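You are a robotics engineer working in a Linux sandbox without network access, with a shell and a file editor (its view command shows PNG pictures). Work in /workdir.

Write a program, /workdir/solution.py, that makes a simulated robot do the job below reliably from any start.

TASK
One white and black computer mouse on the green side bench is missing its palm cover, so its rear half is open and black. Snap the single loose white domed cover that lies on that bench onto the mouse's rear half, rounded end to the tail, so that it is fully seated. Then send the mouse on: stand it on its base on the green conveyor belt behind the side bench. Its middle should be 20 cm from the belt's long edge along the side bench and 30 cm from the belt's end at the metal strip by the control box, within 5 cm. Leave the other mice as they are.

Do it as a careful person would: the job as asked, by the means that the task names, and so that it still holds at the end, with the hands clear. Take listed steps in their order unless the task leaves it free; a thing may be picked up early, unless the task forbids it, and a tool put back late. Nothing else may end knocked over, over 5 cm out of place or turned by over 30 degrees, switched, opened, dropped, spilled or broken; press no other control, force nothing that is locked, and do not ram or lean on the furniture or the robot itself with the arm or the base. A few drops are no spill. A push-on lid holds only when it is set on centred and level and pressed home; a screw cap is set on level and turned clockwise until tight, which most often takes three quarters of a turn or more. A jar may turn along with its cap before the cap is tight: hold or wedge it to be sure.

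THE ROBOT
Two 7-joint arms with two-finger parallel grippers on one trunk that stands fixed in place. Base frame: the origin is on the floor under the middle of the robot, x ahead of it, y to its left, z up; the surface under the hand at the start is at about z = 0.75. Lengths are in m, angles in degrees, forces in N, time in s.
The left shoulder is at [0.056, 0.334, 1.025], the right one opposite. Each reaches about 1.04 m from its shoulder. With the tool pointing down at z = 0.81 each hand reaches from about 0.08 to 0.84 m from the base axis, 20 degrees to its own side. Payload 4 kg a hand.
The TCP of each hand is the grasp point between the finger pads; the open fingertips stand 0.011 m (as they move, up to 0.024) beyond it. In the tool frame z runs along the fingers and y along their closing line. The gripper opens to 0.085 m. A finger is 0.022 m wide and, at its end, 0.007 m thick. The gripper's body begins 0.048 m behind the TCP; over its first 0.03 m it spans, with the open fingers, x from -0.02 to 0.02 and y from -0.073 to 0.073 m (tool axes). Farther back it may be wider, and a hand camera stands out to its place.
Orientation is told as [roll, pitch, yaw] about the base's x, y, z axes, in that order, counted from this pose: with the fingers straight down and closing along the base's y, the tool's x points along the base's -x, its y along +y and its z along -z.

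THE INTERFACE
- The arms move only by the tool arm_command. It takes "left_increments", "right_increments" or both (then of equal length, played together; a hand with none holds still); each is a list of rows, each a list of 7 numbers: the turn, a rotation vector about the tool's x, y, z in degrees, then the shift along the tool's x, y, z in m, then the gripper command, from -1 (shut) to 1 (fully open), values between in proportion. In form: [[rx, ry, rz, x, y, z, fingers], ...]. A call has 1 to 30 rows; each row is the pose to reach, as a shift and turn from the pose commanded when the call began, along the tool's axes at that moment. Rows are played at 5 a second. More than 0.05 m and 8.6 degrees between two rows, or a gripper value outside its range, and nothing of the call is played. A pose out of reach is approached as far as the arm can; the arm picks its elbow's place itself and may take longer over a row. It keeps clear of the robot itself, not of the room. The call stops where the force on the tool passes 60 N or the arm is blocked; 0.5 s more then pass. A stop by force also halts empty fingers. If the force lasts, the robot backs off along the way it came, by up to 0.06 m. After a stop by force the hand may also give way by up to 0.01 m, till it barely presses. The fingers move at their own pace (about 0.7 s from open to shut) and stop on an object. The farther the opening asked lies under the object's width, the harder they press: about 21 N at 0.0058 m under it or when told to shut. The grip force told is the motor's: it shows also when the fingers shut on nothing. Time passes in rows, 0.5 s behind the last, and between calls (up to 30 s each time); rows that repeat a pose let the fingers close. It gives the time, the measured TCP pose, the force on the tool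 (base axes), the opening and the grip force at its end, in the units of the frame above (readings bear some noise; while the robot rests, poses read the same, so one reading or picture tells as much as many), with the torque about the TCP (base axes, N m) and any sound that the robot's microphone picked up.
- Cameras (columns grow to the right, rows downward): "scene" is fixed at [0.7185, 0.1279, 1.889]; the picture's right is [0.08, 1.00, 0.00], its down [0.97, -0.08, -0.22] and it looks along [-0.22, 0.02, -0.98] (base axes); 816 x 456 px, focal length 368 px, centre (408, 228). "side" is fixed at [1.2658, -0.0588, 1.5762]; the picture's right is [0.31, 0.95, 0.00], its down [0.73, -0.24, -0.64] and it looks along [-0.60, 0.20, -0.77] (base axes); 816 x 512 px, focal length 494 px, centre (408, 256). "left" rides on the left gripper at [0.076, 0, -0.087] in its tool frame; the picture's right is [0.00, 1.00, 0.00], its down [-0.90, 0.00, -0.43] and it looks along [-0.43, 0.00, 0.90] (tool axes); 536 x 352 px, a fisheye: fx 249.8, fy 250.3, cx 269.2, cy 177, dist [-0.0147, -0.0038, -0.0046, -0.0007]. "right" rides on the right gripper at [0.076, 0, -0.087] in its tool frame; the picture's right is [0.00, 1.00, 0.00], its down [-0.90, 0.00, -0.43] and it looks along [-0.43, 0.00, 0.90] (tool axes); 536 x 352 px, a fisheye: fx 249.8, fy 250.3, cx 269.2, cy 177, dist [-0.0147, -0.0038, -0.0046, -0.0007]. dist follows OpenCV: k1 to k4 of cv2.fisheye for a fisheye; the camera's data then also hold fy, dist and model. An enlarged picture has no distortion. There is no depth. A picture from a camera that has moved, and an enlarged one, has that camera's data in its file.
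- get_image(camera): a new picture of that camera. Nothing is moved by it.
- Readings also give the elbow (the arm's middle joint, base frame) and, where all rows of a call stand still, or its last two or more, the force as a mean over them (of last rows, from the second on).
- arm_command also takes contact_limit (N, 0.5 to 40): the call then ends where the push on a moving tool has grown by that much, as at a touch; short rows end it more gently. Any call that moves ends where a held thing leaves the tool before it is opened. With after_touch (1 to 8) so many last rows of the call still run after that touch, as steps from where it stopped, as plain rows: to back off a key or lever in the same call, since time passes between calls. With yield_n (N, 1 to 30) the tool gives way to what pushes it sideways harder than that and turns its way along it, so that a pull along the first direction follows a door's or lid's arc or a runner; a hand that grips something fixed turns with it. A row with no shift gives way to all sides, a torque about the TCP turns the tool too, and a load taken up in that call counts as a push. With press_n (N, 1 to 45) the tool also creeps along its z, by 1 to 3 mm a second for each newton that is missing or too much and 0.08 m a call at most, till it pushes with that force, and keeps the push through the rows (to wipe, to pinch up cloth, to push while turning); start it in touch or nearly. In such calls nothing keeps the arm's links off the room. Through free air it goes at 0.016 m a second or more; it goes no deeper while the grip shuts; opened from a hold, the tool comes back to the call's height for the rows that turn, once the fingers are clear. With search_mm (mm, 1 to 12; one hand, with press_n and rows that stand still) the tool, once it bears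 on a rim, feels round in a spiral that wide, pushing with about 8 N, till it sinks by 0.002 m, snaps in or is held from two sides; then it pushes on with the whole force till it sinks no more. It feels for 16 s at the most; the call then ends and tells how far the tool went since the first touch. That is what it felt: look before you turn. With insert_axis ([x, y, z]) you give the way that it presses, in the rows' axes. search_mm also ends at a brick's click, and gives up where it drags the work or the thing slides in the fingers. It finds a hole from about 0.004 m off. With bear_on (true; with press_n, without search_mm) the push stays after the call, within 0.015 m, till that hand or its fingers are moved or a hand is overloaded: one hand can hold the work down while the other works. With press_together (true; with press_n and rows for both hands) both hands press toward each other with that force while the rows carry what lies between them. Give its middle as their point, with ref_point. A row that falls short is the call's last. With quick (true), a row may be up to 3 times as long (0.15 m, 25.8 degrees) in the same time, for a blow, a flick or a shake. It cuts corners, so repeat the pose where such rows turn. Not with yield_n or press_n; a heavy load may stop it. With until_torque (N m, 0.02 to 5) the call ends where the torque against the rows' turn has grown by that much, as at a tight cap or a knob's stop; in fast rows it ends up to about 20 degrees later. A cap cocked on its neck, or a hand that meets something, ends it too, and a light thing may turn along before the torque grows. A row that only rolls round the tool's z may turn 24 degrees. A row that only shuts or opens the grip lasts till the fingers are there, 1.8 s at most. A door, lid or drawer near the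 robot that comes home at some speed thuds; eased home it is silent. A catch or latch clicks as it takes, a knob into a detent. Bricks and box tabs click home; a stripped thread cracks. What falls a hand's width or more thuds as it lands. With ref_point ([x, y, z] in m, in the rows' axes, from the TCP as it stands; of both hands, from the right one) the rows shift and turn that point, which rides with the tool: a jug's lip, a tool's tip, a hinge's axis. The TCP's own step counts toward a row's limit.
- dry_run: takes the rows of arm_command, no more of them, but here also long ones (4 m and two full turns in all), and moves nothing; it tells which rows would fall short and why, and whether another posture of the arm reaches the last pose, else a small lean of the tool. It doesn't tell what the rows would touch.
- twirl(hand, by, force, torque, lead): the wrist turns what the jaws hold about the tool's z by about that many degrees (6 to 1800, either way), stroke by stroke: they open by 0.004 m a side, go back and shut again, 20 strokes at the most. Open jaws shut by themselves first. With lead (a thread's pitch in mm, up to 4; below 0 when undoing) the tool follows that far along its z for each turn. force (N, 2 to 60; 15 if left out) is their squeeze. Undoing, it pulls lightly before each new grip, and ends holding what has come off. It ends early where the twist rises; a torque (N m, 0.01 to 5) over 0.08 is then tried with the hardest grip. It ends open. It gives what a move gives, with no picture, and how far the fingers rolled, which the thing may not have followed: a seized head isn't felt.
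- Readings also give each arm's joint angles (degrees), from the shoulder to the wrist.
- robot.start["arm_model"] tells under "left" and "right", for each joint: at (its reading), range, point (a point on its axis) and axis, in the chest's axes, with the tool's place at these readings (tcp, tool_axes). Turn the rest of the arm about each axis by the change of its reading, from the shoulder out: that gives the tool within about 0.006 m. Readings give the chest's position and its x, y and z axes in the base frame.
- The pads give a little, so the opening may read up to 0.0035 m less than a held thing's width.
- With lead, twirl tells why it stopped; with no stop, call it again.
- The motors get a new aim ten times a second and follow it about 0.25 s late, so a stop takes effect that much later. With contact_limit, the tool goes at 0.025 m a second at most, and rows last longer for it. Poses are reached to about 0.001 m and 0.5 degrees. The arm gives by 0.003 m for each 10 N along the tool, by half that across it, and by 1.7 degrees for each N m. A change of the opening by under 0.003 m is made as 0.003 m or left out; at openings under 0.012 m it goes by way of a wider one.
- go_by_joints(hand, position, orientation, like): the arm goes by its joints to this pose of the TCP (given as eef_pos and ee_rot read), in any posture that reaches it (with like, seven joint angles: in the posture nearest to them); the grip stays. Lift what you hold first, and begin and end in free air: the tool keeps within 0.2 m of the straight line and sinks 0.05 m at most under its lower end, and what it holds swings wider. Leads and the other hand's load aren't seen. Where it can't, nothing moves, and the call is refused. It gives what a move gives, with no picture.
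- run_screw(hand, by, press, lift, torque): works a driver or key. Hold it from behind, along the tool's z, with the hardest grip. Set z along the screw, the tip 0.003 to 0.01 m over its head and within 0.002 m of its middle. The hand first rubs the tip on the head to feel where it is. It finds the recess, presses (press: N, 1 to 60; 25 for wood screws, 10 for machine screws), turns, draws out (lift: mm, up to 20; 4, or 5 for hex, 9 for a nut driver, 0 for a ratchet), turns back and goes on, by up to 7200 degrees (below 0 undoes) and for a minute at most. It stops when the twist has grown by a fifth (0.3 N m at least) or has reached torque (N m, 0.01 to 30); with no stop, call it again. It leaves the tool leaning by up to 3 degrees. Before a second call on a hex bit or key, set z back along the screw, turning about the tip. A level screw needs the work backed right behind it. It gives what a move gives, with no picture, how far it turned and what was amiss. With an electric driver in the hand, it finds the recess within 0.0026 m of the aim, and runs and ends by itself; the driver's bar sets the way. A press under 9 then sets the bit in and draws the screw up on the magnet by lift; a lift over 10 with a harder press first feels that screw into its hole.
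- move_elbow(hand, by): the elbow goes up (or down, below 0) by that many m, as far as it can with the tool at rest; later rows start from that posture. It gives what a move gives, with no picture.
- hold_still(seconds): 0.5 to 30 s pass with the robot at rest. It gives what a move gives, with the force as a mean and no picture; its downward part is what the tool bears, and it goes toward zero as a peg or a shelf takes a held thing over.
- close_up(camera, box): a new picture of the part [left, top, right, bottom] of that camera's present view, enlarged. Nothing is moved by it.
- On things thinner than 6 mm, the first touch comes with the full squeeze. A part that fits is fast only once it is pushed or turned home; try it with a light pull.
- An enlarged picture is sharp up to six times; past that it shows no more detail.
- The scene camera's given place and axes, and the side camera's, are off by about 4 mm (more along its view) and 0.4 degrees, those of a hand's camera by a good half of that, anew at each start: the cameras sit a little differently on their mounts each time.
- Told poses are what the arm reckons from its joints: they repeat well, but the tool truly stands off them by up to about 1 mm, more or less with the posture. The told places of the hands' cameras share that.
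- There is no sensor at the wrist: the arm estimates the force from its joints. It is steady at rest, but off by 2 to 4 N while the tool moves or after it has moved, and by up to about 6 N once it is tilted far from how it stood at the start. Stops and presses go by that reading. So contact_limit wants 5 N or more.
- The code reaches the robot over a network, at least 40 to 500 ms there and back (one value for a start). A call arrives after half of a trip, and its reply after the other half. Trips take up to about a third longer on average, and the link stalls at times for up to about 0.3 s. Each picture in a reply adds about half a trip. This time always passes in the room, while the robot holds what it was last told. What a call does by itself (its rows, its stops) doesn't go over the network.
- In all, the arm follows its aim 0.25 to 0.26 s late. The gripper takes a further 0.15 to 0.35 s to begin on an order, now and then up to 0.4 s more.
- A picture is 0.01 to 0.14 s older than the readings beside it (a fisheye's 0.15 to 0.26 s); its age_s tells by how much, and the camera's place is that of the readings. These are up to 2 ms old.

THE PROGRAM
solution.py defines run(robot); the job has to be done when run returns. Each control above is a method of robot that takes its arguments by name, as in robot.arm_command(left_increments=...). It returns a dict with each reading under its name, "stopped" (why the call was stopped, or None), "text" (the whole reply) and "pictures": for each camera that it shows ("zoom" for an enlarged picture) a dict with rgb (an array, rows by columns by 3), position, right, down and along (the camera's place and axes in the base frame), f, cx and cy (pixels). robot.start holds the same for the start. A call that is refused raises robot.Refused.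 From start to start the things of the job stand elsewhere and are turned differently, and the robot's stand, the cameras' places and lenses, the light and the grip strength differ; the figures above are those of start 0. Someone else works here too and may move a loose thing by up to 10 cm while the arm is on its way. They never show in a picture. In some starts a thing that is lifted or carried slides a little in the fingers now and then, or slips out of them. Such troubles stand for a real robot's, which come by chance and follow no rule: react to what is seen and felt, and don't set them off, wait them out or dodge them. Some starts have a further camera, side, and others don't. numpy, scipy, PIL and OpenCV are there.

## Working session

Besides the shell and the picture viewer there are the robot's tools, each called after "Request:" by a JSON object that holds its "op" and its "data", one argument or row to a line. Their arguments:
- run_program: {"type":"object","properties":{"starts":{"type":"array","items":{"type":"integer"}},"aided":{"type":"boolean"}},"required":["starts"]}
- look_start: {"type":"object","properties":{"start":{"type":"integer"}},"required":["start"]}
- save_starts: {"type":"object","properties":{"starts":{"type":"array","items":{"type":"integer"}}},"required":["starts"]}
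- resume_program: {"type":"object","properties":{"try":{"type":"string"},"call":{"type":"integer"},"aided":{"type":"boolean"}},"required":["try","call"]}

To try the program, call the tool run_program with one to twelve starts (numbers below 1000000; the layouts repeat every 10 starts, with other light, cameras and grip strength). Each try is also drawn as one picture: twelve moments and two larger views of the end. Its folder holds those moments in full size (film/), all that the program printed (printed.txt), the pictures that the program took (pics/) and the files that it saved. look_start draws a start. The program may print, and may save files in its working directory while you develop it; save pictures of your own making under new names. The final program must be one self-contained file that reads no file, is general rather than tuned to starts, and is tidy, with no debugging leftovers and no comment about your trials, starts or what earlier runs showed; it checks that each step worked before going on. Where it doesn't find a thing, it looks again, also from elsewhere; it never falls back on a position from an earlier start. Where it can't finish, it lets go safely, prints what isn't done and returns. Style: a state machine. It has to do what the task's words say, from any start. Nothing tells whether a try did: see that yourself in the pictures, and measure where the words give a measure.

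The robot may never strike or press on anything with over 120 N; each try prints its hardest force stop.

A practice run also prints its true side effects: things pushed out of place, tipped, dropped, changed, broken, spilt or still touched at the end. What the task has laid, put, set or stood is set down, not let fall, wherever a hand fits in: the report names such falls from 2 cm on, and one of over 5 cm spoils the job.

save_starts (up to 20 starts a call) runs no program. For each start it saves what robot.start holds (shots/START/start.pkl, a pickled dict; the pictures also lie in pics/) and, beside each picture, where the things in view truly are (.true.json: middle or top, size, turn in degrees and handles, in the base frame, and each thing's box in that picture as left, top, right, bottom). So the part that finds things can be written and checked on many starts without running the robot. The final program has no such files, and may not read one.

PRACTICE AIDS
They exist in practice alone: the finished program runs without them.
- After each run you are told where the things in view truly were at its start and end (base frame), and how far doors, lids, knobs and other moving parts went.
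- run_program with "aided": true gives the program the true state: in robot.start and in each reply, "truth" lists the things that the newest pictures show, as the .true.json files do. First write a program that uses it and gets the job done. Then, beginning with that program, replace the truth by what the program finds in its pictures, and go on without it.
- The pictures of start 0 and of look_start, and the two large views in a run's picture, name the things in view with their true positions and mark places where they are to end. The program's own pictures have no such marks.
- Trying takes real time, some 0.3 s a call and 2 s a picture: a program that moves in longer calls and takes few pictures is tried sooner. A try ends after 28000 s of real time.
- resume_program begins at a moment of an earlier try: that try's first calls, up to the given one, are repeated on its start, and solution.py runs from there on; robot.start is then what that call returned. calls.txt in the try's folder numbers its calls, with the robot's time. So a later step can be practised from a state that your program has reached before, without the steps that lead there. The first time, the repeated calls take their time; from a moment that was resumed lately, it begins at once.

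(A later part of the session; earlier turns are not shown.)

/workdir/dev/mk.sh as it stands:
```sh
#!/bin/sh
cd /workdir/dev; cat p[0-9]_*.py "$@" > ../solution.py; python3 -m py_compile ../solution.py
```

```bash
cd /workdir; dev/mk.sh; cp solution.py dev/v3_clean.py; ls runs | tail -20; for d in runs/018*; do echo $d $(ls $d/pics | tail -3 | tr '\n' ' ') $(tail -1 $d/calls.txt | cut -c1-80); done; cat dev/mont.py dev/lib.py dev/an.py
```

```text
014_start103
014_start104
014_start105
014_start106
014_start107
014_start108
014_start109
014_start110
014_start111
014_start112
015_start108
016_start108
018_start108
018_start18
018_start21
018_start23
018_start24
018_start25
018_start27
018_start29
runs/018_start108 024_scene.png 025_left.json 025_left.png 20 40.3 s get_image
runs/018_start18 024_scene.png 025_left.json 025_left.png 20 47.9 s get_image
runs/018_start21 026_scene.png 027_left.json 027_left.png 22 35.7 s get_image
runs/018_start23 024_scene.png 025_right.json 025_right.png 21 25.9 s get_image
runs/018_start24 023_scene.png 024_right.json 024_right.png 20 38.9 s get_image
runs/018_start25 026_scene.png 027_left.json 027_left.png 22 31.7 s get_image
runs/018_start27 022_scene.png 023_right.json 023_right.png 19 27.4 s get_image
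runs/018_start29 023_scene.png 024_left.json 024_left.png 19 30.4 s get_image
import sys
from PIL import Image
def mont(files, out, cols=3, w=536):
    ims=[Image.open(f).convert('RGB') if isinstance(f,str) else Image.fromarray(f) for f in files]
    ims=[i.resize((w,int(i.height*w/i.width)),Image.LANCZOS) if i.width!=w else i for i in ims]
    h=max(i.height for i in ims); rows=(len(ims)+cols-1)//cols
    W=Image.new('RGB',(w*cols,h*rows))
    for k,i in enumerate(ims): W.paste(i,((k%cols)*w,(k//cols)*h))
    W.save(out)
if __name__=='__main__':
    mont(sys.argv[4:],sys.argv[1],int(sys.argv[2]),int(sys.argv[3]))
import os,json,glob,pickle,sys
_d=os.path.dirname(os.path.abspath(__file__))
for _f in sorted(glob.glob(_d+'/p[0-9]_*.py')): exec(compile(open(_f).read(),_f,'exec'))
from PIL import Image
from mont import mont
np.set_printoptions(precision=2,suppress=True,linewidth=170)
def load(f):
    d=json.load(open(f[:-4]+'.json')); d['rgb']=np.array(Image.open(f).convert('RGB')); return d
def draw(pic,*items):
    im=pic.rgb.copy()
    for sh,T in items:
        for u in image_outline(sh,pic,T)[1]: cv2.circle(im,(int(round(u[0])),int(round(u[1]))),1,(255,0,0),-1)
    return im
import sys,glob,re,numpy as np
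for d in sorted(sum([glob.glob('/workdir/runs/'+a+'*') for a in sys.argv[1:]],[])):
    try: L=open(d+'/log.txt').read().split('\n')
    except FileNotFoundError: continue
    st='';ev=[];sc={'cover':[], 'nose':[]};both=[];gaps=[];grip=0
    for l in L:
        if l.startswith('ST '): st=l[3:]
        m=re.match(r'  ms (\w+) ([\d.]+) \[.*\] d \[(.*)\]',l)
        if m:
            v=np.array(m[3].split(),float); sc[m[1]].append(float(m[2]))
            inhand=st in('align_cover','set_cover') and m[1]=='cover'
            if np.linalg.norm(v)>(2.5 if inhand else 13) or float(m[2])<.66: ev.append(f'{st[:6]}:{m[1][0]}{m[2]}({v[0]:.0f},{v[1]:.0f},{v[2]:.0f})')
        m=re.match(r'  both (\w+) \[(.*)\] \[(.*)\]',l)
        if m: both.append('%.1f,%.1f,%.1f'%tuple(map(float,m[2].split())))
        m=re.search(r' g(6[\d.]+)/(\d+)',l)
        if m: gaps.append(float(m[1])); grip=int(m[2])
        if 'left the tool' in l: ev.append(st[:6]+':DROP')
        if 'reach' in l: ev.append(st[:6]+':SHORT')
        if 'heard' in l and 'snap' not in l: ev.append(st[:6]+':'+l[l.index('heard'):][:14])
    print(d.split('start')[1],'%dN'%grip,'gap%.1f'%min(gaps or [0]),'c%.2f n%.2f'%(min(sc['cover'] or [0]),min(sc['nose'] or [0])),' '.join(both[:5]),*ev[:8])
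```

```bash
cd /workdir; F=""; for s in 108 18 23 27 29 24; do F="$F $(ls runs/018_start$s/pics/*zoom*.png | tail -1)"; done; echo $F; python3 dev/mont.py /tmp/m.png 3 420 $F
```

```text
runs/018_start108/pics/023_zoom.png runs/018_start18/pics/023_zoom.png runs/018_start23/pics/023_zoom.png runs/018_start27/pics/021_zoom.png runs/018_start29/pics/021_zoom.png runs/018_start24/pics/022_zoom.png
```

View /tmp/m.png

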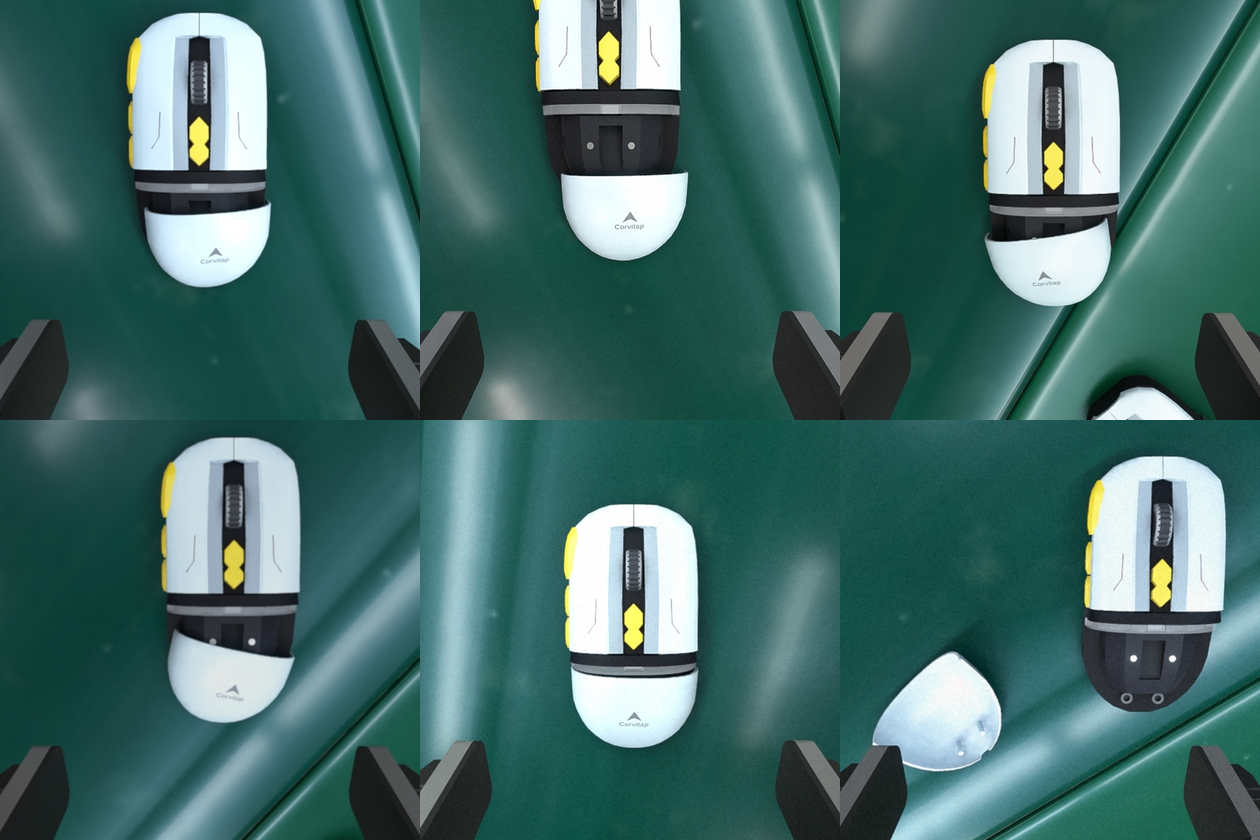

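Request:
{"op": "run_program", "data": {
  "starts": [201,202,203,204,205,206,207,208,209,210]
}}

```text
start 201: the program ran to its end; ended at 91 s after 63 calls; force stops 0; side effects: none; picture: runs/019_start201/film.png
truly, at the start (base frame, m): finished mouse middle [0.469, 0.036, 0.769], turned 98.0 degrees; conveyor belt top [0.83, 0.15, 0.753], turned -90.0 degrees; left mouse button middle [0.492, 0.058, 0.777], turned to -0.0 degrees (shut 0.0, open 1.0); yellow thumb button middle [0.476, 0.068, 0.772], slid to -0.0 (shut 0.0, open 0.001); yellow speed button middle [0.478, 0.037, 0.784], slid to -0.0 (shut 0.0, open 0.001); scroll wheel middle [0.503, 0.041, 0.774], turned to -0.0 degrees (shut 0.0, open 360.0); frosted light guide middle [0.458, 0.034, 0.778], turned 98.0 degrees; white palm cover middle [0.44, -0.13, 0.762], turned -90.0 degrees; right mouse button middle [0.497, 0.022, 0.777], turned to -0.0 degrees (shut 0.0, open 1.0); left mouse button middle [0.658, -0.124, 0.78], turned to -0.0 degrees (shut 0.0, open 1.0); scroll wheel middle [0.655, -0.104, 0.777], turned to -0.0 degrees (shut 0.0, open 360.0); yellow speed button middle [0.679, -0.111, 0.787], slid to -0.0 (shut 0.0, open 0.001); right mouse button middle [0.668, -0.089, 0.78], turned to -0.0 degrees (shut 0.0, open 1.0); frosted light guide middle [0.615, -0.315, 0.757], turned -81.0 degrees; finished mouse middle [0.688, -0.113, 0.772], turned -105.0 degrees; frosted light guide middle [0.63, -0.338, 0.759], turned 0.0 degrees
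truly, at the end (base frame, m): finished mouse middle [0.791, 0.05, 0.772], turned 68.0 degrees; conveyor belt top [0.83, 0.15, 0.753], turned -90.0 degrees; bag of light guides middle [0.455, 0.4, 0.798], turned -90.0 degrees; left mouse button middle [0.653, 0.445, 0.78], turned to -0.0 degrees (shut 0.0, open 1.0); right mouse button middle [0.66, 0.481, 0.78], turned to -0.0 degrees (shut 0.0, open 1.0); left mouse button middle [0.654, 0.539, 0.78], turned to -0.0 degrees (shut 0.0, open 1.0); frosted light guide middle [0.693, 0.456, 0.781], turned -101.0 degrees; yellow speed button middle [0.674, 0.553, 0.787], slid to -0.0 (shut 0.0, open 0.001); frosted light guide middle [0.655, -0.364, 0.77], turned -180.0 degrees; loose-covered mouse middle [0.682, 0.458, 0.772], turned -101.0 degrees; frosted light guide middle [0.63, -0.338, 0.759], turned 0.0 degrees; right mouse button middle [0.662, 0.574, 0.78], turned to -0.0 degrees (shut 0.0, open 1.0); frosted light guide middle [0.656, -0.368, 0.761], turned -111.0 degrees; frosted light guide middle [0.648, -0.351, 0.76], turned -110.0 degrees; frosted light guide middle [0.615, -0.315, 0.757], turned -81.0 degrees; frosted light guide middle [0.67, -0.375, 0.762], turned -8.0 degrees
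truly, parts that move: left mouse button turns from 0 (shut) to 1 (open) degrees: -0 at the start, -0 to -0 on the way, -0 at the end; yellow thumb button slides from 0 (shut) to 1 (open) mm: -0 at the start, -0 to -0 on the way, -0 at the end; yellow speed button slides from 0 (shut) to 1 (open) mm: -0 at the start, -0 to -0 on the way, -0 at the end; scroll wheel turns from 0 (shut) to 360 (open) degrees: -0 at the start, -0 to -0 on the way, -0 at the end; right mouse button turns from 0 (shut) to 1 (open) degrees: -0 at the start, -0 to -0 on the way, -0 at the end; left mouse button turns from 0 (shut) to 1 (open) degrees: -0 at the start, -0 to -0 on the way, -0 at the end; scroll wheel turns from 0 (shut) to 360 (open) degrees: -0 at the start, -0 to -0 on the way, -0 at the end; right mouse button turns from 0 (shut) to 1 (open) degrees: -0 at the start, -0 to -0 on the way, -0 at the end
Done: the cover is seated and the mouse stands on the belt.

start 202: the program ran to its end; ended at 85 s after 58 calls; force stops 0; side effects: none; picture: runs/019_start202/film.png
truly, at the start (base frame, m): finished mouse middle [0.53, 0.085, 0.769], turned 31.0 degrees; conveyor belt top [0.83, 0.2, 0.753], turned -90.0 degrees; frosted light guide middle [0.524, 0.094, 0.778], turned 31.0 degrees; yellow speed button middle [0.535, 0.077, 0.784], slid to -0.0 (shut 0.0, open 0.001); yellow thumb button middle [0.563, 0.09, 0.772], slid to -0.0 (shut 0.0, open 0.001); left mouse button middle [0.559, 0.072, 0.777], turned to -0.0 degrees (shut 0.0, open 1.0); white palm cover middle [0.44, -0.08, 0.762], turned -90.0 degrees; right mouse button middle [0.528, 0.053, 0.777], turned to -0.0 degrees (shut 0.0, open 1.0); scroll wheel middle [0.547,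 0.056, 0.774], turned to -0.0 degrees (shut 0.0, open 360.0); frosted light guide middle [0.615, -0.265, 0.757], turned -81.0 degrees; left mouse button middle [0.658, -0.074, 0.78], turned to -0.0 degrees (shut 0.0, open 1.0); frosted light guide middle [0.63, -0.288, 0.759], turned 0.0 degrees; yellow thumb button middle [0.668, -0.09, 0.775], slid to -0.0 (shut 0.0, open 0.001); frosted light guide middle [0.643, -0.275, 0.752], turned -157.0 degrees; scroll wheel middle [0.655, -0.054, 0.777], turned to -0.0 degrees (shut 0.0, open 360.0); frosted light guide middle [0.645, -0.289, 0.758], turned -134.0 degrees
truly, at the end (base frame, m): finished mouse middle [0.788, 0.106, 0.772], turned 72.0 degrees; conveyor belt top [0.83, 0.2, 0.753], turned -90.0 degrees; bag of light guides middle [0.455, 0.45, 0.798], turned -90.0 degrees; left mouse button middle [0.653, 0.495, 0.78], turned to -0.0 degrees (shut 0.0, open 1.0); scroll wheel middle [0.649, 0.514, 0.777], turned to -0.0 degrees (shut 0.0, open 360.0); yellow speed button middle [0.673, 0.51, 0.787], slid to -0.0 (shut 0.0, open 0.001); yellow thumb button middle [0.664, 0.48, 0.775], slid to -0.0 (shut 0.0, open 0.001); right mouse button middle [0.66, 0.531, 0.78], turned to -0.0 degrees (shut 0.0, open 1.0); left mouse button middle [0.654, 0.589, 0.78], turned to -0.0 degrees (shut 0.0, open 1.0); loose-covered mouse middle [0.682, 0.508, 0.772], turned -101.0 degrees; yellow thumb button middle [0.664, 0.573, 0.775], slid to -0.0 (shut 0.0, open 0.001); scroll wheel middle [0.65, 0.609, 0.777], turned to -0.0 degrees (shut 0.0, open 360.0); yellow speed button middle [0.674, 0.603, 0.787], slid to -0.0 (shut 0.0, open 0.001); frosted light guide middle [0.655, -0.314, 0.77], turned -180.0 degrees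; frosted light guide middle [0.656, -0.318, 0.761], turned -111.0 degrees; white palm cover middle [0.72, 0.501, 0.777], turned -101.0 degrees
truly, parts that move: yellow speed button slides from 0 (shut) to 1 (open) mm: -0 at the start, -0 to -0 on the way, -0 at the end; yellow thumb button slides from 0 (shut) to 1 (open) mm: -0 at the start, -0 to -0 on the way, -0 at the end; left mouse button turns from 0 (shut) to 1 (open) degrees: -0 at the start, -0 to -0 on the way, -0 at the end; right mouse button turns from 0 (shut) to 1 (open) degrees: -0 at the start, -0 to -0 on the way, -0 at the end; scroll wheel turns from 0 (shut) to 360 (open) degrees: -0 at the start, -0 to -0 on the way, -0 at the end; left mouse button turns from 0 (shut) to 1 (open) degrees: -0 at the start, -0 to -0 on the way, -0 at the end; scroll wheel turns from 0 (shut) to 360 (open) degrees: -0 at the start, -0 to -0 on the way, -0 at the end; left mouse button turns from 0 (shut) to 1 (open) degrees: -0 at the start, -0 to -0 on the way, -0 at the end
Done: the cover is seated and the mouse stands on the belt.

start 203: the program ran to its end; ended at 86 s after 59 calls; force stops 0; side effects: none; picture: runs/019_start203/film.png
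truly, at the start (base frame, m): finished mouse middle [0.536, 0.053, 0.769], turned -152.0 degrees; conveyor belt top [0.83, 0.2, 0.753], turned -90.0 degrees; white palm cover middle [0.44, -0.08, 0.762], turned -90.0 degrees; right mouse button middle [0.54, 0.085, 0.777], turned to -0.0 degrees (shut 0.0, open 1.0); scroll wheel middle [0.52, 0.084, 0.774], turned to -0.0 degrees (shut 0.0, open 360.0); yellow speed button middle [0.532, 0.062, 0.784], slid to -0.0 (shut 0.0, open 0.001); left mouse button middle [0.508, 0.068, 0.777], turned to -0.0 degrees (shut 0.0, open 1.0); bag of light guides middle [0.455, 0.45, 0.798], turned -90.0 degrees; yellow thumb button middle [0.503, 0.05, 0.772], slid to -0.0 (shut 0.0, open 0.001); left mouse button middle [0.658, -0.074, 0.78], turned to -0.0 degrees (shut 0.0, open 1.0); scroll wheel middle [0.655, -0.054, 0.777], turned to -0.0 degrees (shut 0.0, open 360.0); yellow speed button middle [0.679, -0.061, 0.787], slid to -0.0 (shut 0.0, open 0.001); right mouse button middle [0.668, -0.039, 0.78], turned to -0.0 degrees (shut 0.0, open 1.0); frosted light guide middle [0.615, -0.265, 0.757], turned -81.0 degrees; finished mouse middle [0.688, -0.063, 0.772], turned -105.0 degrees; frosted light guide middle [0.63, -0.288, 0.759], turned 0.0 degrees
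truly, at the end (base frame, m): finished mouse middle [0.782, 0.095, 0.772], turned -107.0 degrees; conveyor belt top [0.83, 0.2, 0.753], turned -90.0 degrees; bag of light guides middle [0.455, 0.45, 0.798], turned -90.0 degrees; left mouse button middle [0.653, 0.495, 0.78], turned to -0.0 degrees (shut 0.0, open 1.0); scroll wheel middle [0.649, 0.514, 0.777], turned to -0.0 degrees (shut 0.0, open 360.0); yellow speed button middle [0.673, 0.51, 0.787], slid to -0.0 (shut 0.0, open 0.001); right mouse button middle [0.66, 0.531, 0.78], turned to -0.0 degrees (shut 0.0, open 1.0); frosted light guide middle [0.693, 0.506, 0.781], turned -101.0 degrees; left mouse button middle [0.654, 0.589, 0.78], turned to -0.0 degrees (shut 0.0, open 1.0); loose-covered mouse middle [0.682, 0.508, 0.772], turned -101.0 degrees; yellow thumb button middle [0.664, 0.573, 0.775], slid to -0.0 (shut 0.0, open 0.001); scroll wheel middle [0.65, 0.609, 0.777], turned to -0.0 degrees (shut 0.0, open 360.0); yellow speed button middle [0.674, 0.603, 0.787], slid to -0.0 (shut 0.0, open 0.001); frosted light guide middle [0.655, -0.314, 0.77], turned -180.0 degrees; frosted light guide middle [0.656, -0.318, 0.761], turned -111.0 degrees; frosted light guide middle [0.63, -0.288, 0.759], turned 0.0 degrees
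truly, parts that move: right mouse button turns from 0 (shut) to 1 (open) degrees: -0 at the start, -0 to -0 on the way, -0 at the end; scroll wheel turns from 0 (shut) to 360 (open) degrees: -0 at the start, -0 to -0 on the way, -0 at the end; yellow speed button slides from 0 (shut) to 1 (open) mm: -0 at the start, -0 to -0 on the way, -0 at the end; left mouse button turns from 0 (shut) to 1 (open) degrees: -0 at the start, -0 to -0 on the way, -0 at the end; yellow thumb button slides from 0 (shut) to 1 (open) mm: -0 at the start, -0 to -0 on the way, -0 at the end; left mouse button turns from 0 (shut) to 1 (open) degrees: -0 at the start, -0 to -0 on the way, -0 at the end; scroll wheel turns from 0 (shut) to 360 (open) degrees: -0 at the start, -0 to -0 on the way, -0 at the end; right mouse button turns from 0 (shut) to 1 (open) degrees: -0 at the start, -0 to -0 on the way, -0 at the end
Done: the cover is seated and the mouse stands on the belt.

start 204: the program ran to its end; ended at 102 s after 59 calls; force stops 0; side effects: none; picture: runs/019_start204/film.png
truly, at the start (base frame, m): finished mouse middle [0.506, 0.143, 0.769], turned -125.0 degrees; conveyor belt top [0.83, 0.25, 0.753], turned -90.0 degrees; right mouse button middle [0.495, 0.173, 0.777], turned to -0.0 degrees (shut 0.0, open 1.0); yellow speed button middle [0.499, 0.148, 0.784], slid to -0.0 (shut 0.0, open 0.001); scroll wheel middle [0.478, 0.162, 0.774], turned to -0.0 degrees (shut 0.0, open 360.0); left mouse button middle [0.474, 0.143, 0.777], turned to -0.0 degrees (shut 0.0, open 1.0); frosted light guide middle [0.515, 0.137, 0.778], turned -125.0 degrees; yellow thumb button middle [0.479, 0.124, 0.772], slid to -0.0 (shut 0.0, open 0.001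); white palm cover middle [0.44, -0.03, 0.762], turned -90.0 degrees; bag of light guides middle [0.455, 0.5, 0.798], turned -90.0 degrees; left mouse button middle [0.658, -0.024, 0.78], turned to -0.0 degrees (shut 0.0, open 1.0); scroll wheel middle [0.655, -0.004, 0.777], turned to -0.0 degrees (shut 0.0, open 360.0); yellow speed button middle [0.679, -0.011, 0.787], slid to -0.0 (shut 0.0, open 0.001); right mouse button middle [0.668, 0.011, 0.78], turned to -0.0 degrees (shut 0.0, open 1.0); frosted light guide middle [0.615, -0.215, 0.757], turned -81.0 degrees; finished mouse middle [0.688, -0.013, 0.772], turned -105.0 degrees
truly, at the end (base frame, m): finished mouse middle [0.787, 0.151, 0.772], turned -105.0 degrees; conveyor belt top [0.83, 0.25, 0.753], turned -90.0 degrees; bag of light guides middle [0.455, 0.5, 0.798], turned -90.0 degrees; left mouse button middle [0.653, 0.545, 0.78], turned to -0.0 degrees (shut 0.0, open 1.0); scroll wheel middle [0.649, 0.564, 0.777], turned to -0.0 degrees (shut 0.0, open 360.0); yellow thumb button middle [0.664, 0.53, 0.775], slid to -0.0 (shut 0.0, open 0.001); yellow speed button middle [0.673, 0.56, 0.787], slid to -0.0 (shut 0.0, open 0.001); right mouse button middle [0.66, 0.581, 0.78], turned to -0.0 degrees (shut 0.0, open 1.0); loose-covered mouse middle [0.682, 0.558, 0.772], turned -101.0 degrees; left mouse button middle [0.654, 0.639, 0.78], turned to -0.0 degrees (shut 0.0, open 1.0); yellow thumb button middle [0.664, 0.623, 0.775], slid to -0.0 (shut 0.0, open 0.001); white palm cover middle [0.72, 0.551, 0.777], turned -101.0 degrees; scroll wheel middle [0.65, 0.659, 0.777], turned to -0.0 degrees (shut 0.0, open 360.0); yellow speed button middle [0.674, 0.653, 0.787], slid to -0.0 (shut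 0.0, open 0.001); frosted light guide middle [0.655, -0.264, 0.77], turned -180.0 degrees; frosted light guide middle [0.656, -0.268, 0.761], turned -111.0 degrees
truly, parts that move: right mouse button turns from 0 (shut) to 1 (open) degrees: -0 at the start, -0 to -0 on the way, -0 at the end; yellow speed button slides from 0 (shut) to 1 (open) mm: -0 at the start, -0 to -0 on the way, -0 at the end; scroll wheel turns from 0 (shut) to 360 (open) degrees: -0 at the start, -0 to -0 on the way, -0 at the end; left mouse button turns from 0 (shut) to 1 (open) degrees: -0 at the start, -0 to -0 on the way, -0 at the end; yellow thumb button slides from 0 (shut) to 1 (open) mm: -0 at the start, -0 to -0 on the way, -0 at the end; left mouse button turns from 0 (shut) to 1 (open) degrees: -0 at the start, -0 to -0 on the way, -0 at the end; scroll wheel turns from 0 (shut) to 360 (open) degrees: -0 at the start, -0 to -0 on the way, -0 at the end; right mouse button turns from 0 (shut) to 1 (open) degrees: -0 at the start, -0 to -0 on the way, -0 at the end
Done: the cover is seated and the mouse stands on the belt.

start 205: the program ran to its end; ended at 88 s after 58 calls; force stops 0; side effects: none; picture: runs/019_start205/film.png
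truly, at the start (base frame, m): finished mouse middle [0.565, 0.064, 0.769], turned 59.0 degrees; conveyor belt top [0.88, 0.2, 0.753], turned -90.0 degrees; white palm cover middle [0.49, -0.08, 0.762], turned -90.0 degrees; frosted light guide middle [0.555, 0.07, 0.778], turned 59.0 degrees; frosted light guide middle [0.665, -0.266, 0.757], turned -81.0 degrees; yellow speed button middle [0.573, 0.059, 0.784], slid to -0.0 (shut 0.0, open 0.001); yellow thumb button middle [0.591, 0.084, 0.772], slid to -0.0 (shut 0.0, open 0.001); left mouse button middle [0.708, -0.074, 0.78], turned to -0.0 degrees (shut 0.0, open 1.0); frosted light guide middle [0.68, -0.288, 0.759], turned 0.0 degrees; right mouse button middle [0.578, 0.035, 0.777], turned to -0.0 degrees (shut 0.0, open 1.0); yellow thumb button middle [0.718, -0.09, 0.775], slid to -0.0 (shut 0.0, open 0.001); left mouse button middle [0.597, 0.066, 0.777], turned to -0.0 degrees (shut 0.0, open 1.0); bag of light guides middle [0.505, 0.45, 0.798], turned -90.0 degrees; frosted light guide middle [0.693, -0.275, 0.752], turned -157.0 degrees; scroll wheel middle [0.705, -0.054, 0.777], turned to -0.0 degrees (shut 0.0, open 360.0); frosted light guide middle [0.695, -0.289, 0.758], turned -134.0 degrees
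truly, at the end (base frame, m): finished mouse middle [0.831, 0.102, 0.772], turned 73.0 degrees; conveyor belt top [0.88, 0.2, 0.753], turned -90.0 degrees; bag of light guides middle [0.505, 0.45, 0.798], turned -90.0 degrees; left mouse button middle [0.703, 0.495, 0.78], turned to -0.0 degrees (shut 0.0, open 1.0); scroll wheel middle [0.699, 0.514, 0.777], turned to -0.0 degrees (shut 0.0, open 360.0); yellow speed button middle [0.723, 0.51, 0.787], slid to -0.0 (shut 0.0, open 0.001); right mouse button middle [0.71, 0.531, 0.78], turned to -0.0 degrees (shut 0.0, open 1.0); left mouse button middle [0.704, 0.589, 0.78], turned to -0.0 degrees (shut 0.0, open 1.0); frosted light guide middle [0.743, 0.506, 0.781], turned -101.0 degrees; yellow thumb button middle [0.714, 0.573, 0.775], slid to -0.0 (shut 0.0, open 0.001); loose-covered mouse middle [0.732, 0.508, 0.772], turned -101.0 degrees; scroll wheel middle [0.7, 0.609, 0.777], turned to -0.0 degrees (shut 0.0, open 360.0); frosted light guide middle [0.705, -0.314, 0.77], turned -180.0 degrees; frosted light guide middle [0.68, -0.288, 0.759], turned 0.0 degrees; yellow speed button middle [0.724, 0.603, 0.787], slid to -0.0 (shut 0.0, open 0.001); frosted light guide middle [0.706, -0.318, 0.761], turned -111.0 degrees
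truly, parts that move: yellow speed button slides from 0 (shut) to 1 (open) mm: -0 at the start, -0 to -0 on the way, -0 at the end; yellow thumb button slides from 0 (shut) to 1 (open) mm: -0 at the start, -0 to -0 on the way, -0 at the end; left mouse button turns from 0 (shut) to 1 (open) degrees: -0 at the start, -0 to -0 on the way, -0 at the end; right mouse button turns from 0 (shut) to 1 (open) degrees: -0 at the start, -0 to -0 on the way, -0 at the end; left mouse button turns from 0 (shut) to 1 (open) degrees: -0 at the start, -0 to -0 on the way, -0 at the end; scroll wheel turns from 0 (shut) to 360 (open) degrees: -0 at the start, -0 to -0 on the way, -0 at the end; left mouse button turns from 0 (shut) to 1 (open) degrees: -0 at the start, -0 to -0 on the way, -0 at the end; scroll wheel turns from 0 (shut) to 360 (open) degrees: -0 at the start, -0 to -0 on the way, -0 at the end
Done: the cover is seated and the mouse stands on the belt.

start 206: the program ran to its end; ended at 108 s after 58 calls; force stops 0; side effects: none; picture: runs/019_start206/film.png
truly, at the start (base frame, m): finished mouse middle [0.566, 0.001, 0.769], turned 63.0 degrees; conveyor belt top [0.88, 0.15, 0.753], turned -90.0 degrees; white palm cover middle [0.49, -0.13, 0.762], turned -90.0 degrees; bag of light guides middle [0.505, 0.401, 0.798], turned -90.0 degrees; frosted light guide middle [0.665, -0.315, 0.757], turned -81.0 degrees; frosted light guide middle [0.68, -0.338, 0.759], turned 0.0 degrees; frosted light guide middle [0.695, -0.339, 0.758], turned -134.0 degrees; frosted light guide middle [0.693, -0.325, 0.752], turned -157.0 degrees; frosted light guide middle [0.698, -0.351, 0.76], turned -110.0 degrees; frosted light guide middle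 [0.705, -0.364, 0.77], turned -179.0 degrees; frosted light guide middle [0.706, -0.368, 0.761], turned -111.0 degrees; frosted light guide middle [0.72, -0.352, 0.767], turned 52.0 degrees; frosted light guide middle [0.712, -0.374, 0.754], turned -131.0 degrees; frosted light guide middle [0.72, -0.374, 0.762], turned -8.0 degrees; frosted light guide middle [0.556, 0.006, 0.778], turned 63.0 degrees; frosted light guide middle [0.737, -0.365, 0.763], turned 95.0 degrees
truly, at the end (base frame, m): finished mouse middle [0.83, 0.05, 0.772], turned 69.0 degrees; conveyor belt top [0.88, 0.15, 0.753], turned -90.0 degrees; bag of light guides middle [0.505, 0.401, 0.798], turned -90.0 degrees; scroll wheel middle [0.698, 0.465, 0.777], turned to -0.0 degrees (shut 0.0, open 360.0); left mouse button middle [0.703, 0.445, 0.78], turned to -0.0 degrees (shut 0.0, open 1.0); right mouse button middle [0.71, 0.481, 0.78], turned to -0.0 degrees (shut 0.0, open 1.0); left mouse button middle [0.703, 0.539, 0.78], turned to -0.0 degrees (shut 0.0, open 1.0); scroll wheel middle [0.7, 0.559, 0.777], turned to -0.0 degrees (shut 0.0, open 360.0); yellow thumb button middle [0.714, 0.523, 0.775], slid to -0.0 (shut 0.0, open 0.001); frosted light guide middle [0.68, -0.338, 0.759], turned 0.0 degrees; frosted light guide middle [0.705, -0.364, 0.77], turned -179.0 degrees; yellow speed button middle [0.724, 0.553, 0.787], slid to -0.0 (shut 0.0, open 0.001); frosted light guide middle [0.665, -0.315, 0.757], turned -81.0 degrees; right mouse button middle [0.712, 0.574, 0.78], turned to -0.0 degrees (shut 0.0, open 1.0); frosted light guide middle [0.706, -0.368, 0.761], turned -111.0 degrees; frosted light guide middle [0.698, -0.351, 0.76], turned -110.0 degrees
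truly, parts that move: scroll wheel turns from 0 (shut) to 360 (open) degrees: -0 at the start, -0 to -0 on the way, -0 at the end; left mouse button turns from 0 (shut) to 1 (open) degrees: -0 at the start, -0 to -0 on the way, -0 at the end; right mouse button turns from 0 (shut) to 1 (open) degrees: -0 at the start, -0 to -0 on the way, -0 at the end; yellow speed button slides from 0 (shut) to 1 (open) mm: -0 at the start, -0 to -0 on the way, -0 at the end; left mouse button turns from 0 (shut) to 1 (open) degrees: -0 at the start, -0 to -0 on the way, -0 at the end; yellow thumb button slides from 0 (shut) to 1 (open) mm: -0 at the start, -0 to -0 on the way, -0 at the end; scroll wheel turns from 0 (shut) to 360 (open) degrees: -0 at the start, -0 to -0 on the way, -0 at the end; right mouse button turns from 0 (shut) to 1 (open) degrees: -0 at the start, -0 to -0 on the way, -0 at the end
Done: the cover is seated and the mouse stands on the belt.

start 207: the program ran to its end; ended at 85 s after 59 calls; force stops 0; side effects: none; picture: runs/019_start207/film.png
truly, at the start (base frame, m): finished mouse middle [0.472, 0.05, 0.769], turned -141.0 degrees; conveyor belt top [0.83, 0.2, 0.753], turned -90.0 degrees; frosted light guide middle [0.615, -0.265, 0.757], turned -81.0 degrees; frosted light guide middle [0.63, -0.288, 0.759], turned 0.0 degrees; frosted light guide middle [0.655, -0.314, 0.77], turned -180.0 degrees; frosted light guide middle [0.648, -0.301, 0.76], turned -110.0 degrees; frosted light guide middle [0.645, -0.289, 0.758], turned -134.0 degrees; frosted light guide middle [0.643, -0.275, 0.752], turned -157.0 degrees; frosted light guide middle [0.67, -0.302, 0.767], turned 52.0 degrees; frosted light guide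 middle [0.656, -0.318, 0.761], turned -111.0 degrees; frosted light guide middle [0.67, -0.325, 0.762], turned -8.0 degrees; frosted light guide middle [0.662, -0.324, 0.754], turned -131.0 degrees; frosted light guide middle [0.7, -0.292, 0.766], turned -148.0 degrees; frosted light guide middle [0.687, -0.315, 0.763], turned 95.0 degrees; frosted light guide middle [0.7, -0.297, 0.767], turned 64.0 degrees; frosted light guide middle [0.704, -0.309, 0.767], turned -124.0 degrees
truly, at the end (base frame, m): finished mouse middle [0.791, 0.101, 0.772], turned -109.0 degrees; conveyor belt top [0.83, 0.2, 0.753], turned -90.0 degrees; bag of light guides middle [0.455, 0.45, 0.798], turned -90.0 degrees; left mouse button middle [0.653, 0.495, 0.78], turned to -0.0 degrees (shut 0.0, open 1.0); scroll wheel middle [0.649, 0.514, 0.777], turned to -0.0 degrees (shut 0.0, open 360.0); yellow speed button middle [0.673, 0.51, 0.787], slid to -0.0 (shut 0.0, open 0.001); right mouse button middle [0.66, 0.531, 0.78], turned to -0.0 degrees (shut 0.0, open 1.0); left mouse button middle [0.654, 0.589, 0.78], turned to -0.0 degrees (shut 0.0, open 1.0); loose-covered mouse middle [0.682, 0.508, 0.772], turned -101.0 degrees; scroll wheel middle [0.65, 0.609, 0.777], turned to -0.0 degrees (shut 0.0, open 360.0); yellow speed button middle [0.674, 0.603, 0.787], slid to -0.0 (shut 0.0, open 0.001); frosted light guide middle [0.655, -0.314, 0.77], turned -180.0 degrees; frosted light guide middle [0.656, -0.318, 0.761], turned -111.0 degrees; frosted light guide middle [0.63, -0.288, 0.759], turned 0.0 degrees; white palm cover middle [0.72, 0.501, 0.777], turned -101.0 degrees; frosted light guide middle [0.67, -0.325, 0.762], turned -8.0 degrees
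truly, parts that move: left mouse button turns from 0 (shut) to 1 (open) degrees: -0 at the start, -0 to -0 on the way, -0 at the end; scroll wheel turns from 0 (shut) to 360 (open) degrees: -0 at the start, -0 to -0 on the way, -0 at the end; yellow speed button slides from 0 (shut) to 1 (open) mm: -0 at the start, -0 to -0 on the way, -0 at the end; right mouse button turns from 0 (shut) to 1 (open) degrees: -0 at the start, -0 to -0 on the way, -0 at the end; left mouse button turns from 0 (shut) to 1 (open) degrees: -0 at the start, -0 to -0 on the way, -0 at the end; scroll wheel turns from 0 (shut) to 360 (open) degrees: -0 at the start, -0 to -0 on the way, -0 at the end; right mouse button turns from 0 (shut) to 1 (open) degrees: -0 at the start, -0 to -0 on the way, -0 at the end; yellow thumb button slides from 0 (shut) to 1 (open) mm: -0 at the start, -0 to -0 on the way, -0 at the end
Done: the cover is seated and the mouse stands on the belt.

start 208: the program ran to its end; ended at 121 s after 60 calls; force stops 0; side effects: none; picture: runs/019_start208/film.png
truly, at the start (base frame, m): finished mouse middle [0.484, 0.094, 0.769], turned 156.0 degrees; conveyor belt top [0.83, 0.2, 0.753], turned -90.0 degrees; bag of light guides middle [0.455, 0.45, 0.798], turned -90.0 degrees; left mouse button middle [0.653, 0.495, 0.78], turned to -0.0 degrees (shut 0.0, open 1.0); yellow thumb button middle [0.664, 0.48, 0.775], slid to -0.0 (shut 0.0, open 0.001); yellow speed button middle [0.673, 0.51, 0.787], slid to -0.0 (shut 0.0, open 0.001); scroll wheel middle [0.649, 0.514, 0.777], turned to -0.0 degrees (shut 0.0, open 360.0); frosted light guide middle [0.693, 0.506, 0.781], turned -101.0 degrees; right mouse button middle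 [0.66, 0.531, 0.78], turned to -0.0 degrees (shut 0.0, open 1.0); loose-covered mouse middle [0.682, 0.508, 0.772], turned -101.0 degrees; white palm cover middle [0.72, 0.501, 0.777], turned -101.0 degrees; frosted light guide middle [0.615, -0.265, 0.757], turned -81.0 degrees; white palm cover middle [0.44, -0.08, 0.762], turned -90.0 degrees; frosted light guide middle [0.63, -0.288, 0.759], turned 0.0 degrees; scroll wheel middle [0.498, 0.126, 0.774], turned to -0.0 degrees (shut 0.0, open 360.0); left mouse button middle [0.478, 0.126, 0.777], turned to -0.0 degrees (shut 0.0, open 1.0)
truly, at the end (base frame, m): finished mouse middle [0.78, 0.097, 0.772], turned -108.0 degrees; conveyor belt top [0.83, 0.2, 0.753], turned -90.0 degrees; bag of light guides middle [0.455, 0.45, 0.798], turned -90.0 degrees; left mouse button middle [0.653, 0.495, 0.78], turned to -0.0 degrees (shut 0.0, open 1.0); scroll wheel middle [0.649, 0.514, 0.777], turned to -0.0 degrees (shut 0.0, open 360.0); yellow speed button middle [0.673, 0.51, 0.787], slid to -0.0 (shut 0.0, open 0.001); yellow thumb button middle [0.664, 0.48, 0.775], slid to -0.0 (shut 0.0, open 0.001); right mouse button middle [0.66, 0.531, 0.78], turned to -0.0 degrees (shut 0.0, open 1.0); frosted light guide middle [0.693, 0.506, 0.781], turned -101.0 degrees; left mouse button middle [0.654, 0.589, 0.78], turned to -0.0 degrees (shut 0.0, open 1.0); loose-covered mouse middle [0.682, 0.508, 0.772], turned -101.0 degrees; yellow thumb button middle [0.664, 0.573, 0.775], slid to -0.0 (shut 0.0, open 0.001); scroll wheel middle [0.65, 0.609, 0.777], turned to -0.0 degrees (shut 0.0, open 360.0); yellow speed button middle [0.674, 0.603, 0.787], slid to -0.0 (shut 0.0, open 0.001); frosted light guide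 middle [0.655, -0.314, 0.77], turned -180.0 degrees; white palm cover middle [0.72, 0.501, 0.777], turned -101.0 degrees
truly, parts that move: left mouse button turns from 0 (shut) to 1 (open) degrees: -0 at the start, -0 to -0 on the way, -0 at the end; yellow thumb button slides from 0 (shut) to 1 (open) mm: -0 at the start, -0 to -0 on the way, -0 at the end; yellow speed button slides from 0 (shut) to 1 (open) mm: -0 at the start, -0 to -0 on the way, -0 at the end; scroll wheel turns from 0 (shut) to 360 (open) degrees: -0 at the start, -0 to -0 on the way, -0 at the end; right mouse button turns from 0 (shut) to 1 (open) degrees: -0 at the start, -0 to -0 on the way, -0 at the end; scroll wheel turns from 0 (shut) to 360 (open) degrees: -0 at the start, -0 to -0 on the way, -0 at the end; left mouse button turns from 0 (shut) to 1 (open) degrees: -0 at the start, -0 to -0 on the way, -0 at the end; scroll wheel turns from 0 (shut) to 360 (open) degrees: -0 at the start, -0 to -0 on the way, -0 at the end
Done: the cover is seated and the mouse stands on the belt.

start 209: the program ran to its end; ended at 92 s after 58 calls; force stops 0; side effects: none; picture: runs/019_start209/film.png
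truly, at the start (base frame, m): finished mouse middle [0.457, 0.1, 0.769], turned 12.0 degrees; conveyor belt top [0.83, 0.2, 0.753], turned -90.0 degrees; bag of light guides middle [0.455, 0.45, 0.798], turned -90.0 degrees; white palm cover middle [0.44, -0.08, 0.762], turned -90.0 degrees; left mouse button middle [0.653, 0.495, 0.78], turned to -0.0 degrees (shut 0.0, open 1.0); yellow thumb button middle [0.664, 0.48, 0.775], slid to -0.0 (shut 0.0, open 0.001); scroll wheel middle [0.649, 0.514, 0.777], turned to -0.0 degrees (shut 0.0, open 360.0); yellow speed button middle [0.673, 0.51, 0.787], slid to -0.0 (shut 0.0, open 0.001); frosted light guide middle [0.455, 0.111, 0.778], turned 12.0 degrees; frosted light guide middle [0.693, 0.506, 0.781], turned -101.0 degrees; right mouse button middle [0.66, 0.531, 0.78], turned to -0.0 degrees (shut 0.0, open 1.0); loose-covered mouse middle [0.682, 0.508, 0.772], turned -101.0 degrees; yellow thumb button middle [0.49, 0.094, 0.772], slid to -0.0 (shut 0.0, open 0.001); yellow speed button middle [0.459, 0.091, 0.784], slid to -0.0 (shut 0.0, open 0.001); white palm cover middle [0.72, 0.501, 0.777], turned -101.0 degrees; right mouse button middle [0.444, 0.071, 0.777], turned to -0.0 degrees (shut 0.0, open 1.0)
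truly, at the end (base frame, m): finished mouse middle [0.781, 0.095, 0.772], turned 71.0 degrees; conveyor belt top [0.83, 0.2, 0.753], turned -90.0 degrees; bag of light guides middle [0.455, 0.45, 0.798], turned -90.0 degrees; left mouse button middle [0.653, 0.495, 0.78], turned to -0.0 degrees (shut 0.0, open 1.0); scroll wheel middle [0.649, 0.514, 0.777], turned to -0.0 degrees (shut 0.0, open 360.0); yellow speed button middle [0.673, 0.51, 0.787], slid to -0.0 (shut 0.0, open 0.001); right mouse button middle [0.66, 0.531, 0.78], turned to -0.0 degrees (shut 0.0, open 1.0); frosted light guide middle [0.693, 0.506, 0.781], turned -101.0 degrees; left mouse button middle [0.654, 0.589, 0.78], turned to -0.0 degrees (shut 0.0, open 1.0); loose-covered mouse middle [0.682, 0.508, 0.772], turned -101.0 degrees; yellow thumb button middle [0.664, 0.573, 0.775], slid to -0.0 (shut 0.0, open 0.001); scroll wheel middle [0.65, 0.609, 0.777], turned to -0.0 degrees (shut 0.0, open 360.0); yellow speed button middle [0.674, 0.603, 0.787], slid to -0.0 (shut 0.0, open 0.001); frosted light guide middle [0.655, -0.314, 0.77], turned -180.0 degrees; frosted light guide middle [0.656, -0.318, 0.761], turned -111.0 degrees; white palm cover middle [0.72, 0.501, 0.777], turned -101.0 degrees
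truly, parts that move: left mouse button turns from 0 (shut) to 1 (open) degrees: -0 at the start, -0 to -0 on the way, -0 at the end; yellow thumb button slides from 0 (shut) to 1 (open) mm: -0 at the start, -0 to -0 on the way, -0 at the end; scroll wheel turns from 0 (shut) to 360 (open) degrees: -0 at the start, -0 to -0 on the way, -0 at the end; yellow speed button slides from 0 (shut) to 1 (open) mm: -0 at the start, -0 to -0 on the way, -0 at the end; right mouse button turns from 0 (shut) to 1 (open) degrees: -0 at the start, -0 to -0 on the way, -0 at the end; right mouse button turns from 0 (shut) to 1 (open) degrees: -0 at the start, -0 to -0 on the way, -0 at the end; left mouse button turns from 0 (shut) to 1 (open) degrees: -0 at the start, -0 to -0 on the way, -0 at the end; scroll wheel turns from 0 (shut) to 360 (open) degrees: -0 at the start, -0 to -0 on the way, -0 at the end
Done: the cover is seated and the mouse stands on the belt.

start 210: the program ran to its end; ended at 81 s after 58 calls; force stops 0; side effects: none; picture: runs/019_start210/film.png
truly, at the start (base frame, m): finished mouse middle [0.476, 0.127, 0.769], turned 75.0 degrees; conveyor belt top [0.83, 0.25, 0.753], turned -90.0 degrees; frosted light guide middle [0.615, -0.215, 0.757], turned -81.0 degrees; frosted light guide middle [0.63, -0.238, 0.759], turned 0.0 degrees; frosted light guide middle [0.645, -0.239, 0.758], turned -134.0 degrees; frosted light guide middle [0.643, -0.225, 0.752], turned -157.0 degrees; frosted light guide middle [0.655, -0.264, 0.77], turned -179.0 degrees; frosted light guide middle [0.648, -0.251, 0.76], turned -110.0 degrees; frosted light guide middle [0.656, -0.268, 0.761], turned -111.0 degrees; frosted light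 guide middle [0.67, -0.252, 0.767], turned 52.0 degrees; white palm cover middle [0.44, -0.03, 0.762], turned -90.0 degrees; frosted light guide middle [0.662, -0.274, 0.754], turned -131.0 degrees; frosted light guide middle [0.67, -0.274, 0.762], turned -8.0 degrees; frosted light guide middle [0.7, -0.242, 0.766], turned -148.0 degrees; frosted light guide middle [0.687, -0.265, 0.763], turned 95.0 degrees; frosted light guide middle [0.7, -0.247, 0.767], turned 64.0 degrees
truly, at the end (base frame, m): finished mouse middle [0.782, 0.149, 0.772], turned 76.0 degrees; conveyor belt top [0.83, 0.25, 0.753], turned -90.0 degrees; bag of light guides middle [0.455, 0.501, 0.798], turned -90.0 degrees; left mouse button middle [0.653, 0.545, 0.78], turned to -0.0 degrees (shut 0.0, open 1.0); scroll wheel middle [0.648, 0.565, 0.777], turned to -0.0 degrees (shut 0.0, open 360.0); yellow thumb button middle [0.664, 0.53, 0.775], slid to -0.0 (shut 0.0, open 0.001); yellow speed button middle [0.673, 0.56, 0.787], slid to -0.0 (shut 0.0, open 0.001); right mouse button middle [0.66, 0.581, 0.78], turned to -0.0 degrees (shut 0.0, open 1.0); loose-covered mouse middle [0.682, 0.558, 0.772], turned -101.0 degrees; left mouse button middle [0.653, 0.639, 0.78], turned to -0.0 degrees (shut 0.0, open 1.0); yellow thumb button middle [0.664, 0.623, 0.775], slid to -0.0 (shut 0.0, open 0.001); white palm cover middle [0.72, 0.551, 0.777], turned -101.0 degrees; frosted light guide middle [0.655, -0.264, 0.77], turned -179.0 degrees; scroll wheel middle [0.65, 0.659, 0.777], turned to -0.0 degrees (shut 0.0, open 360.0); yellow speed button middle [0.674, 0.653, 0.787], slid to -0.0 (shut 0.0, open 0.001); frosted light guide middle [0.656, -0.268, 0.761], turned -111.0 degrees
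truly, parts that move: left mouse button turns from 0 (shut) to 1 (open) degrees: -0 at the start, -0 to -0 on the way, -0 at the end; scroll wheel turns from 0 (shut) to 360 (open) degrees: -0 at the start, -0 to -0 on the way, -0 at the end; yellow thumb button slides from 0 (shut) to 1 (open) mm: -0 at the start, -0 to -0 on the way, -0 at the end; yellow speed button slides from 0 (shut) to 1 (open) mm: -0 at the start, -0 to -0 on the way, -0 at the end; right mouse button turns from 0 (shut) to 1 (open) degrees: -0 at the start, -0 to -0 on the way, -0 at the end; left mouse button turns from 0 (shut) to 1 (open) degrees: -0 at the start, -0 to -0 on the way, -0 at the end; scroll wheel turns from 0 (shut) to 360 (open) degrees: -0 at the start, -0 to -0 on the way, -0 at the end; right mouse button turns from 0 (shut) to 1 (open) degrees: -0 at the start, -0 to -0 on the way, -0 at the end
Done: the cover is seated and the mouse stands on the belt.
```

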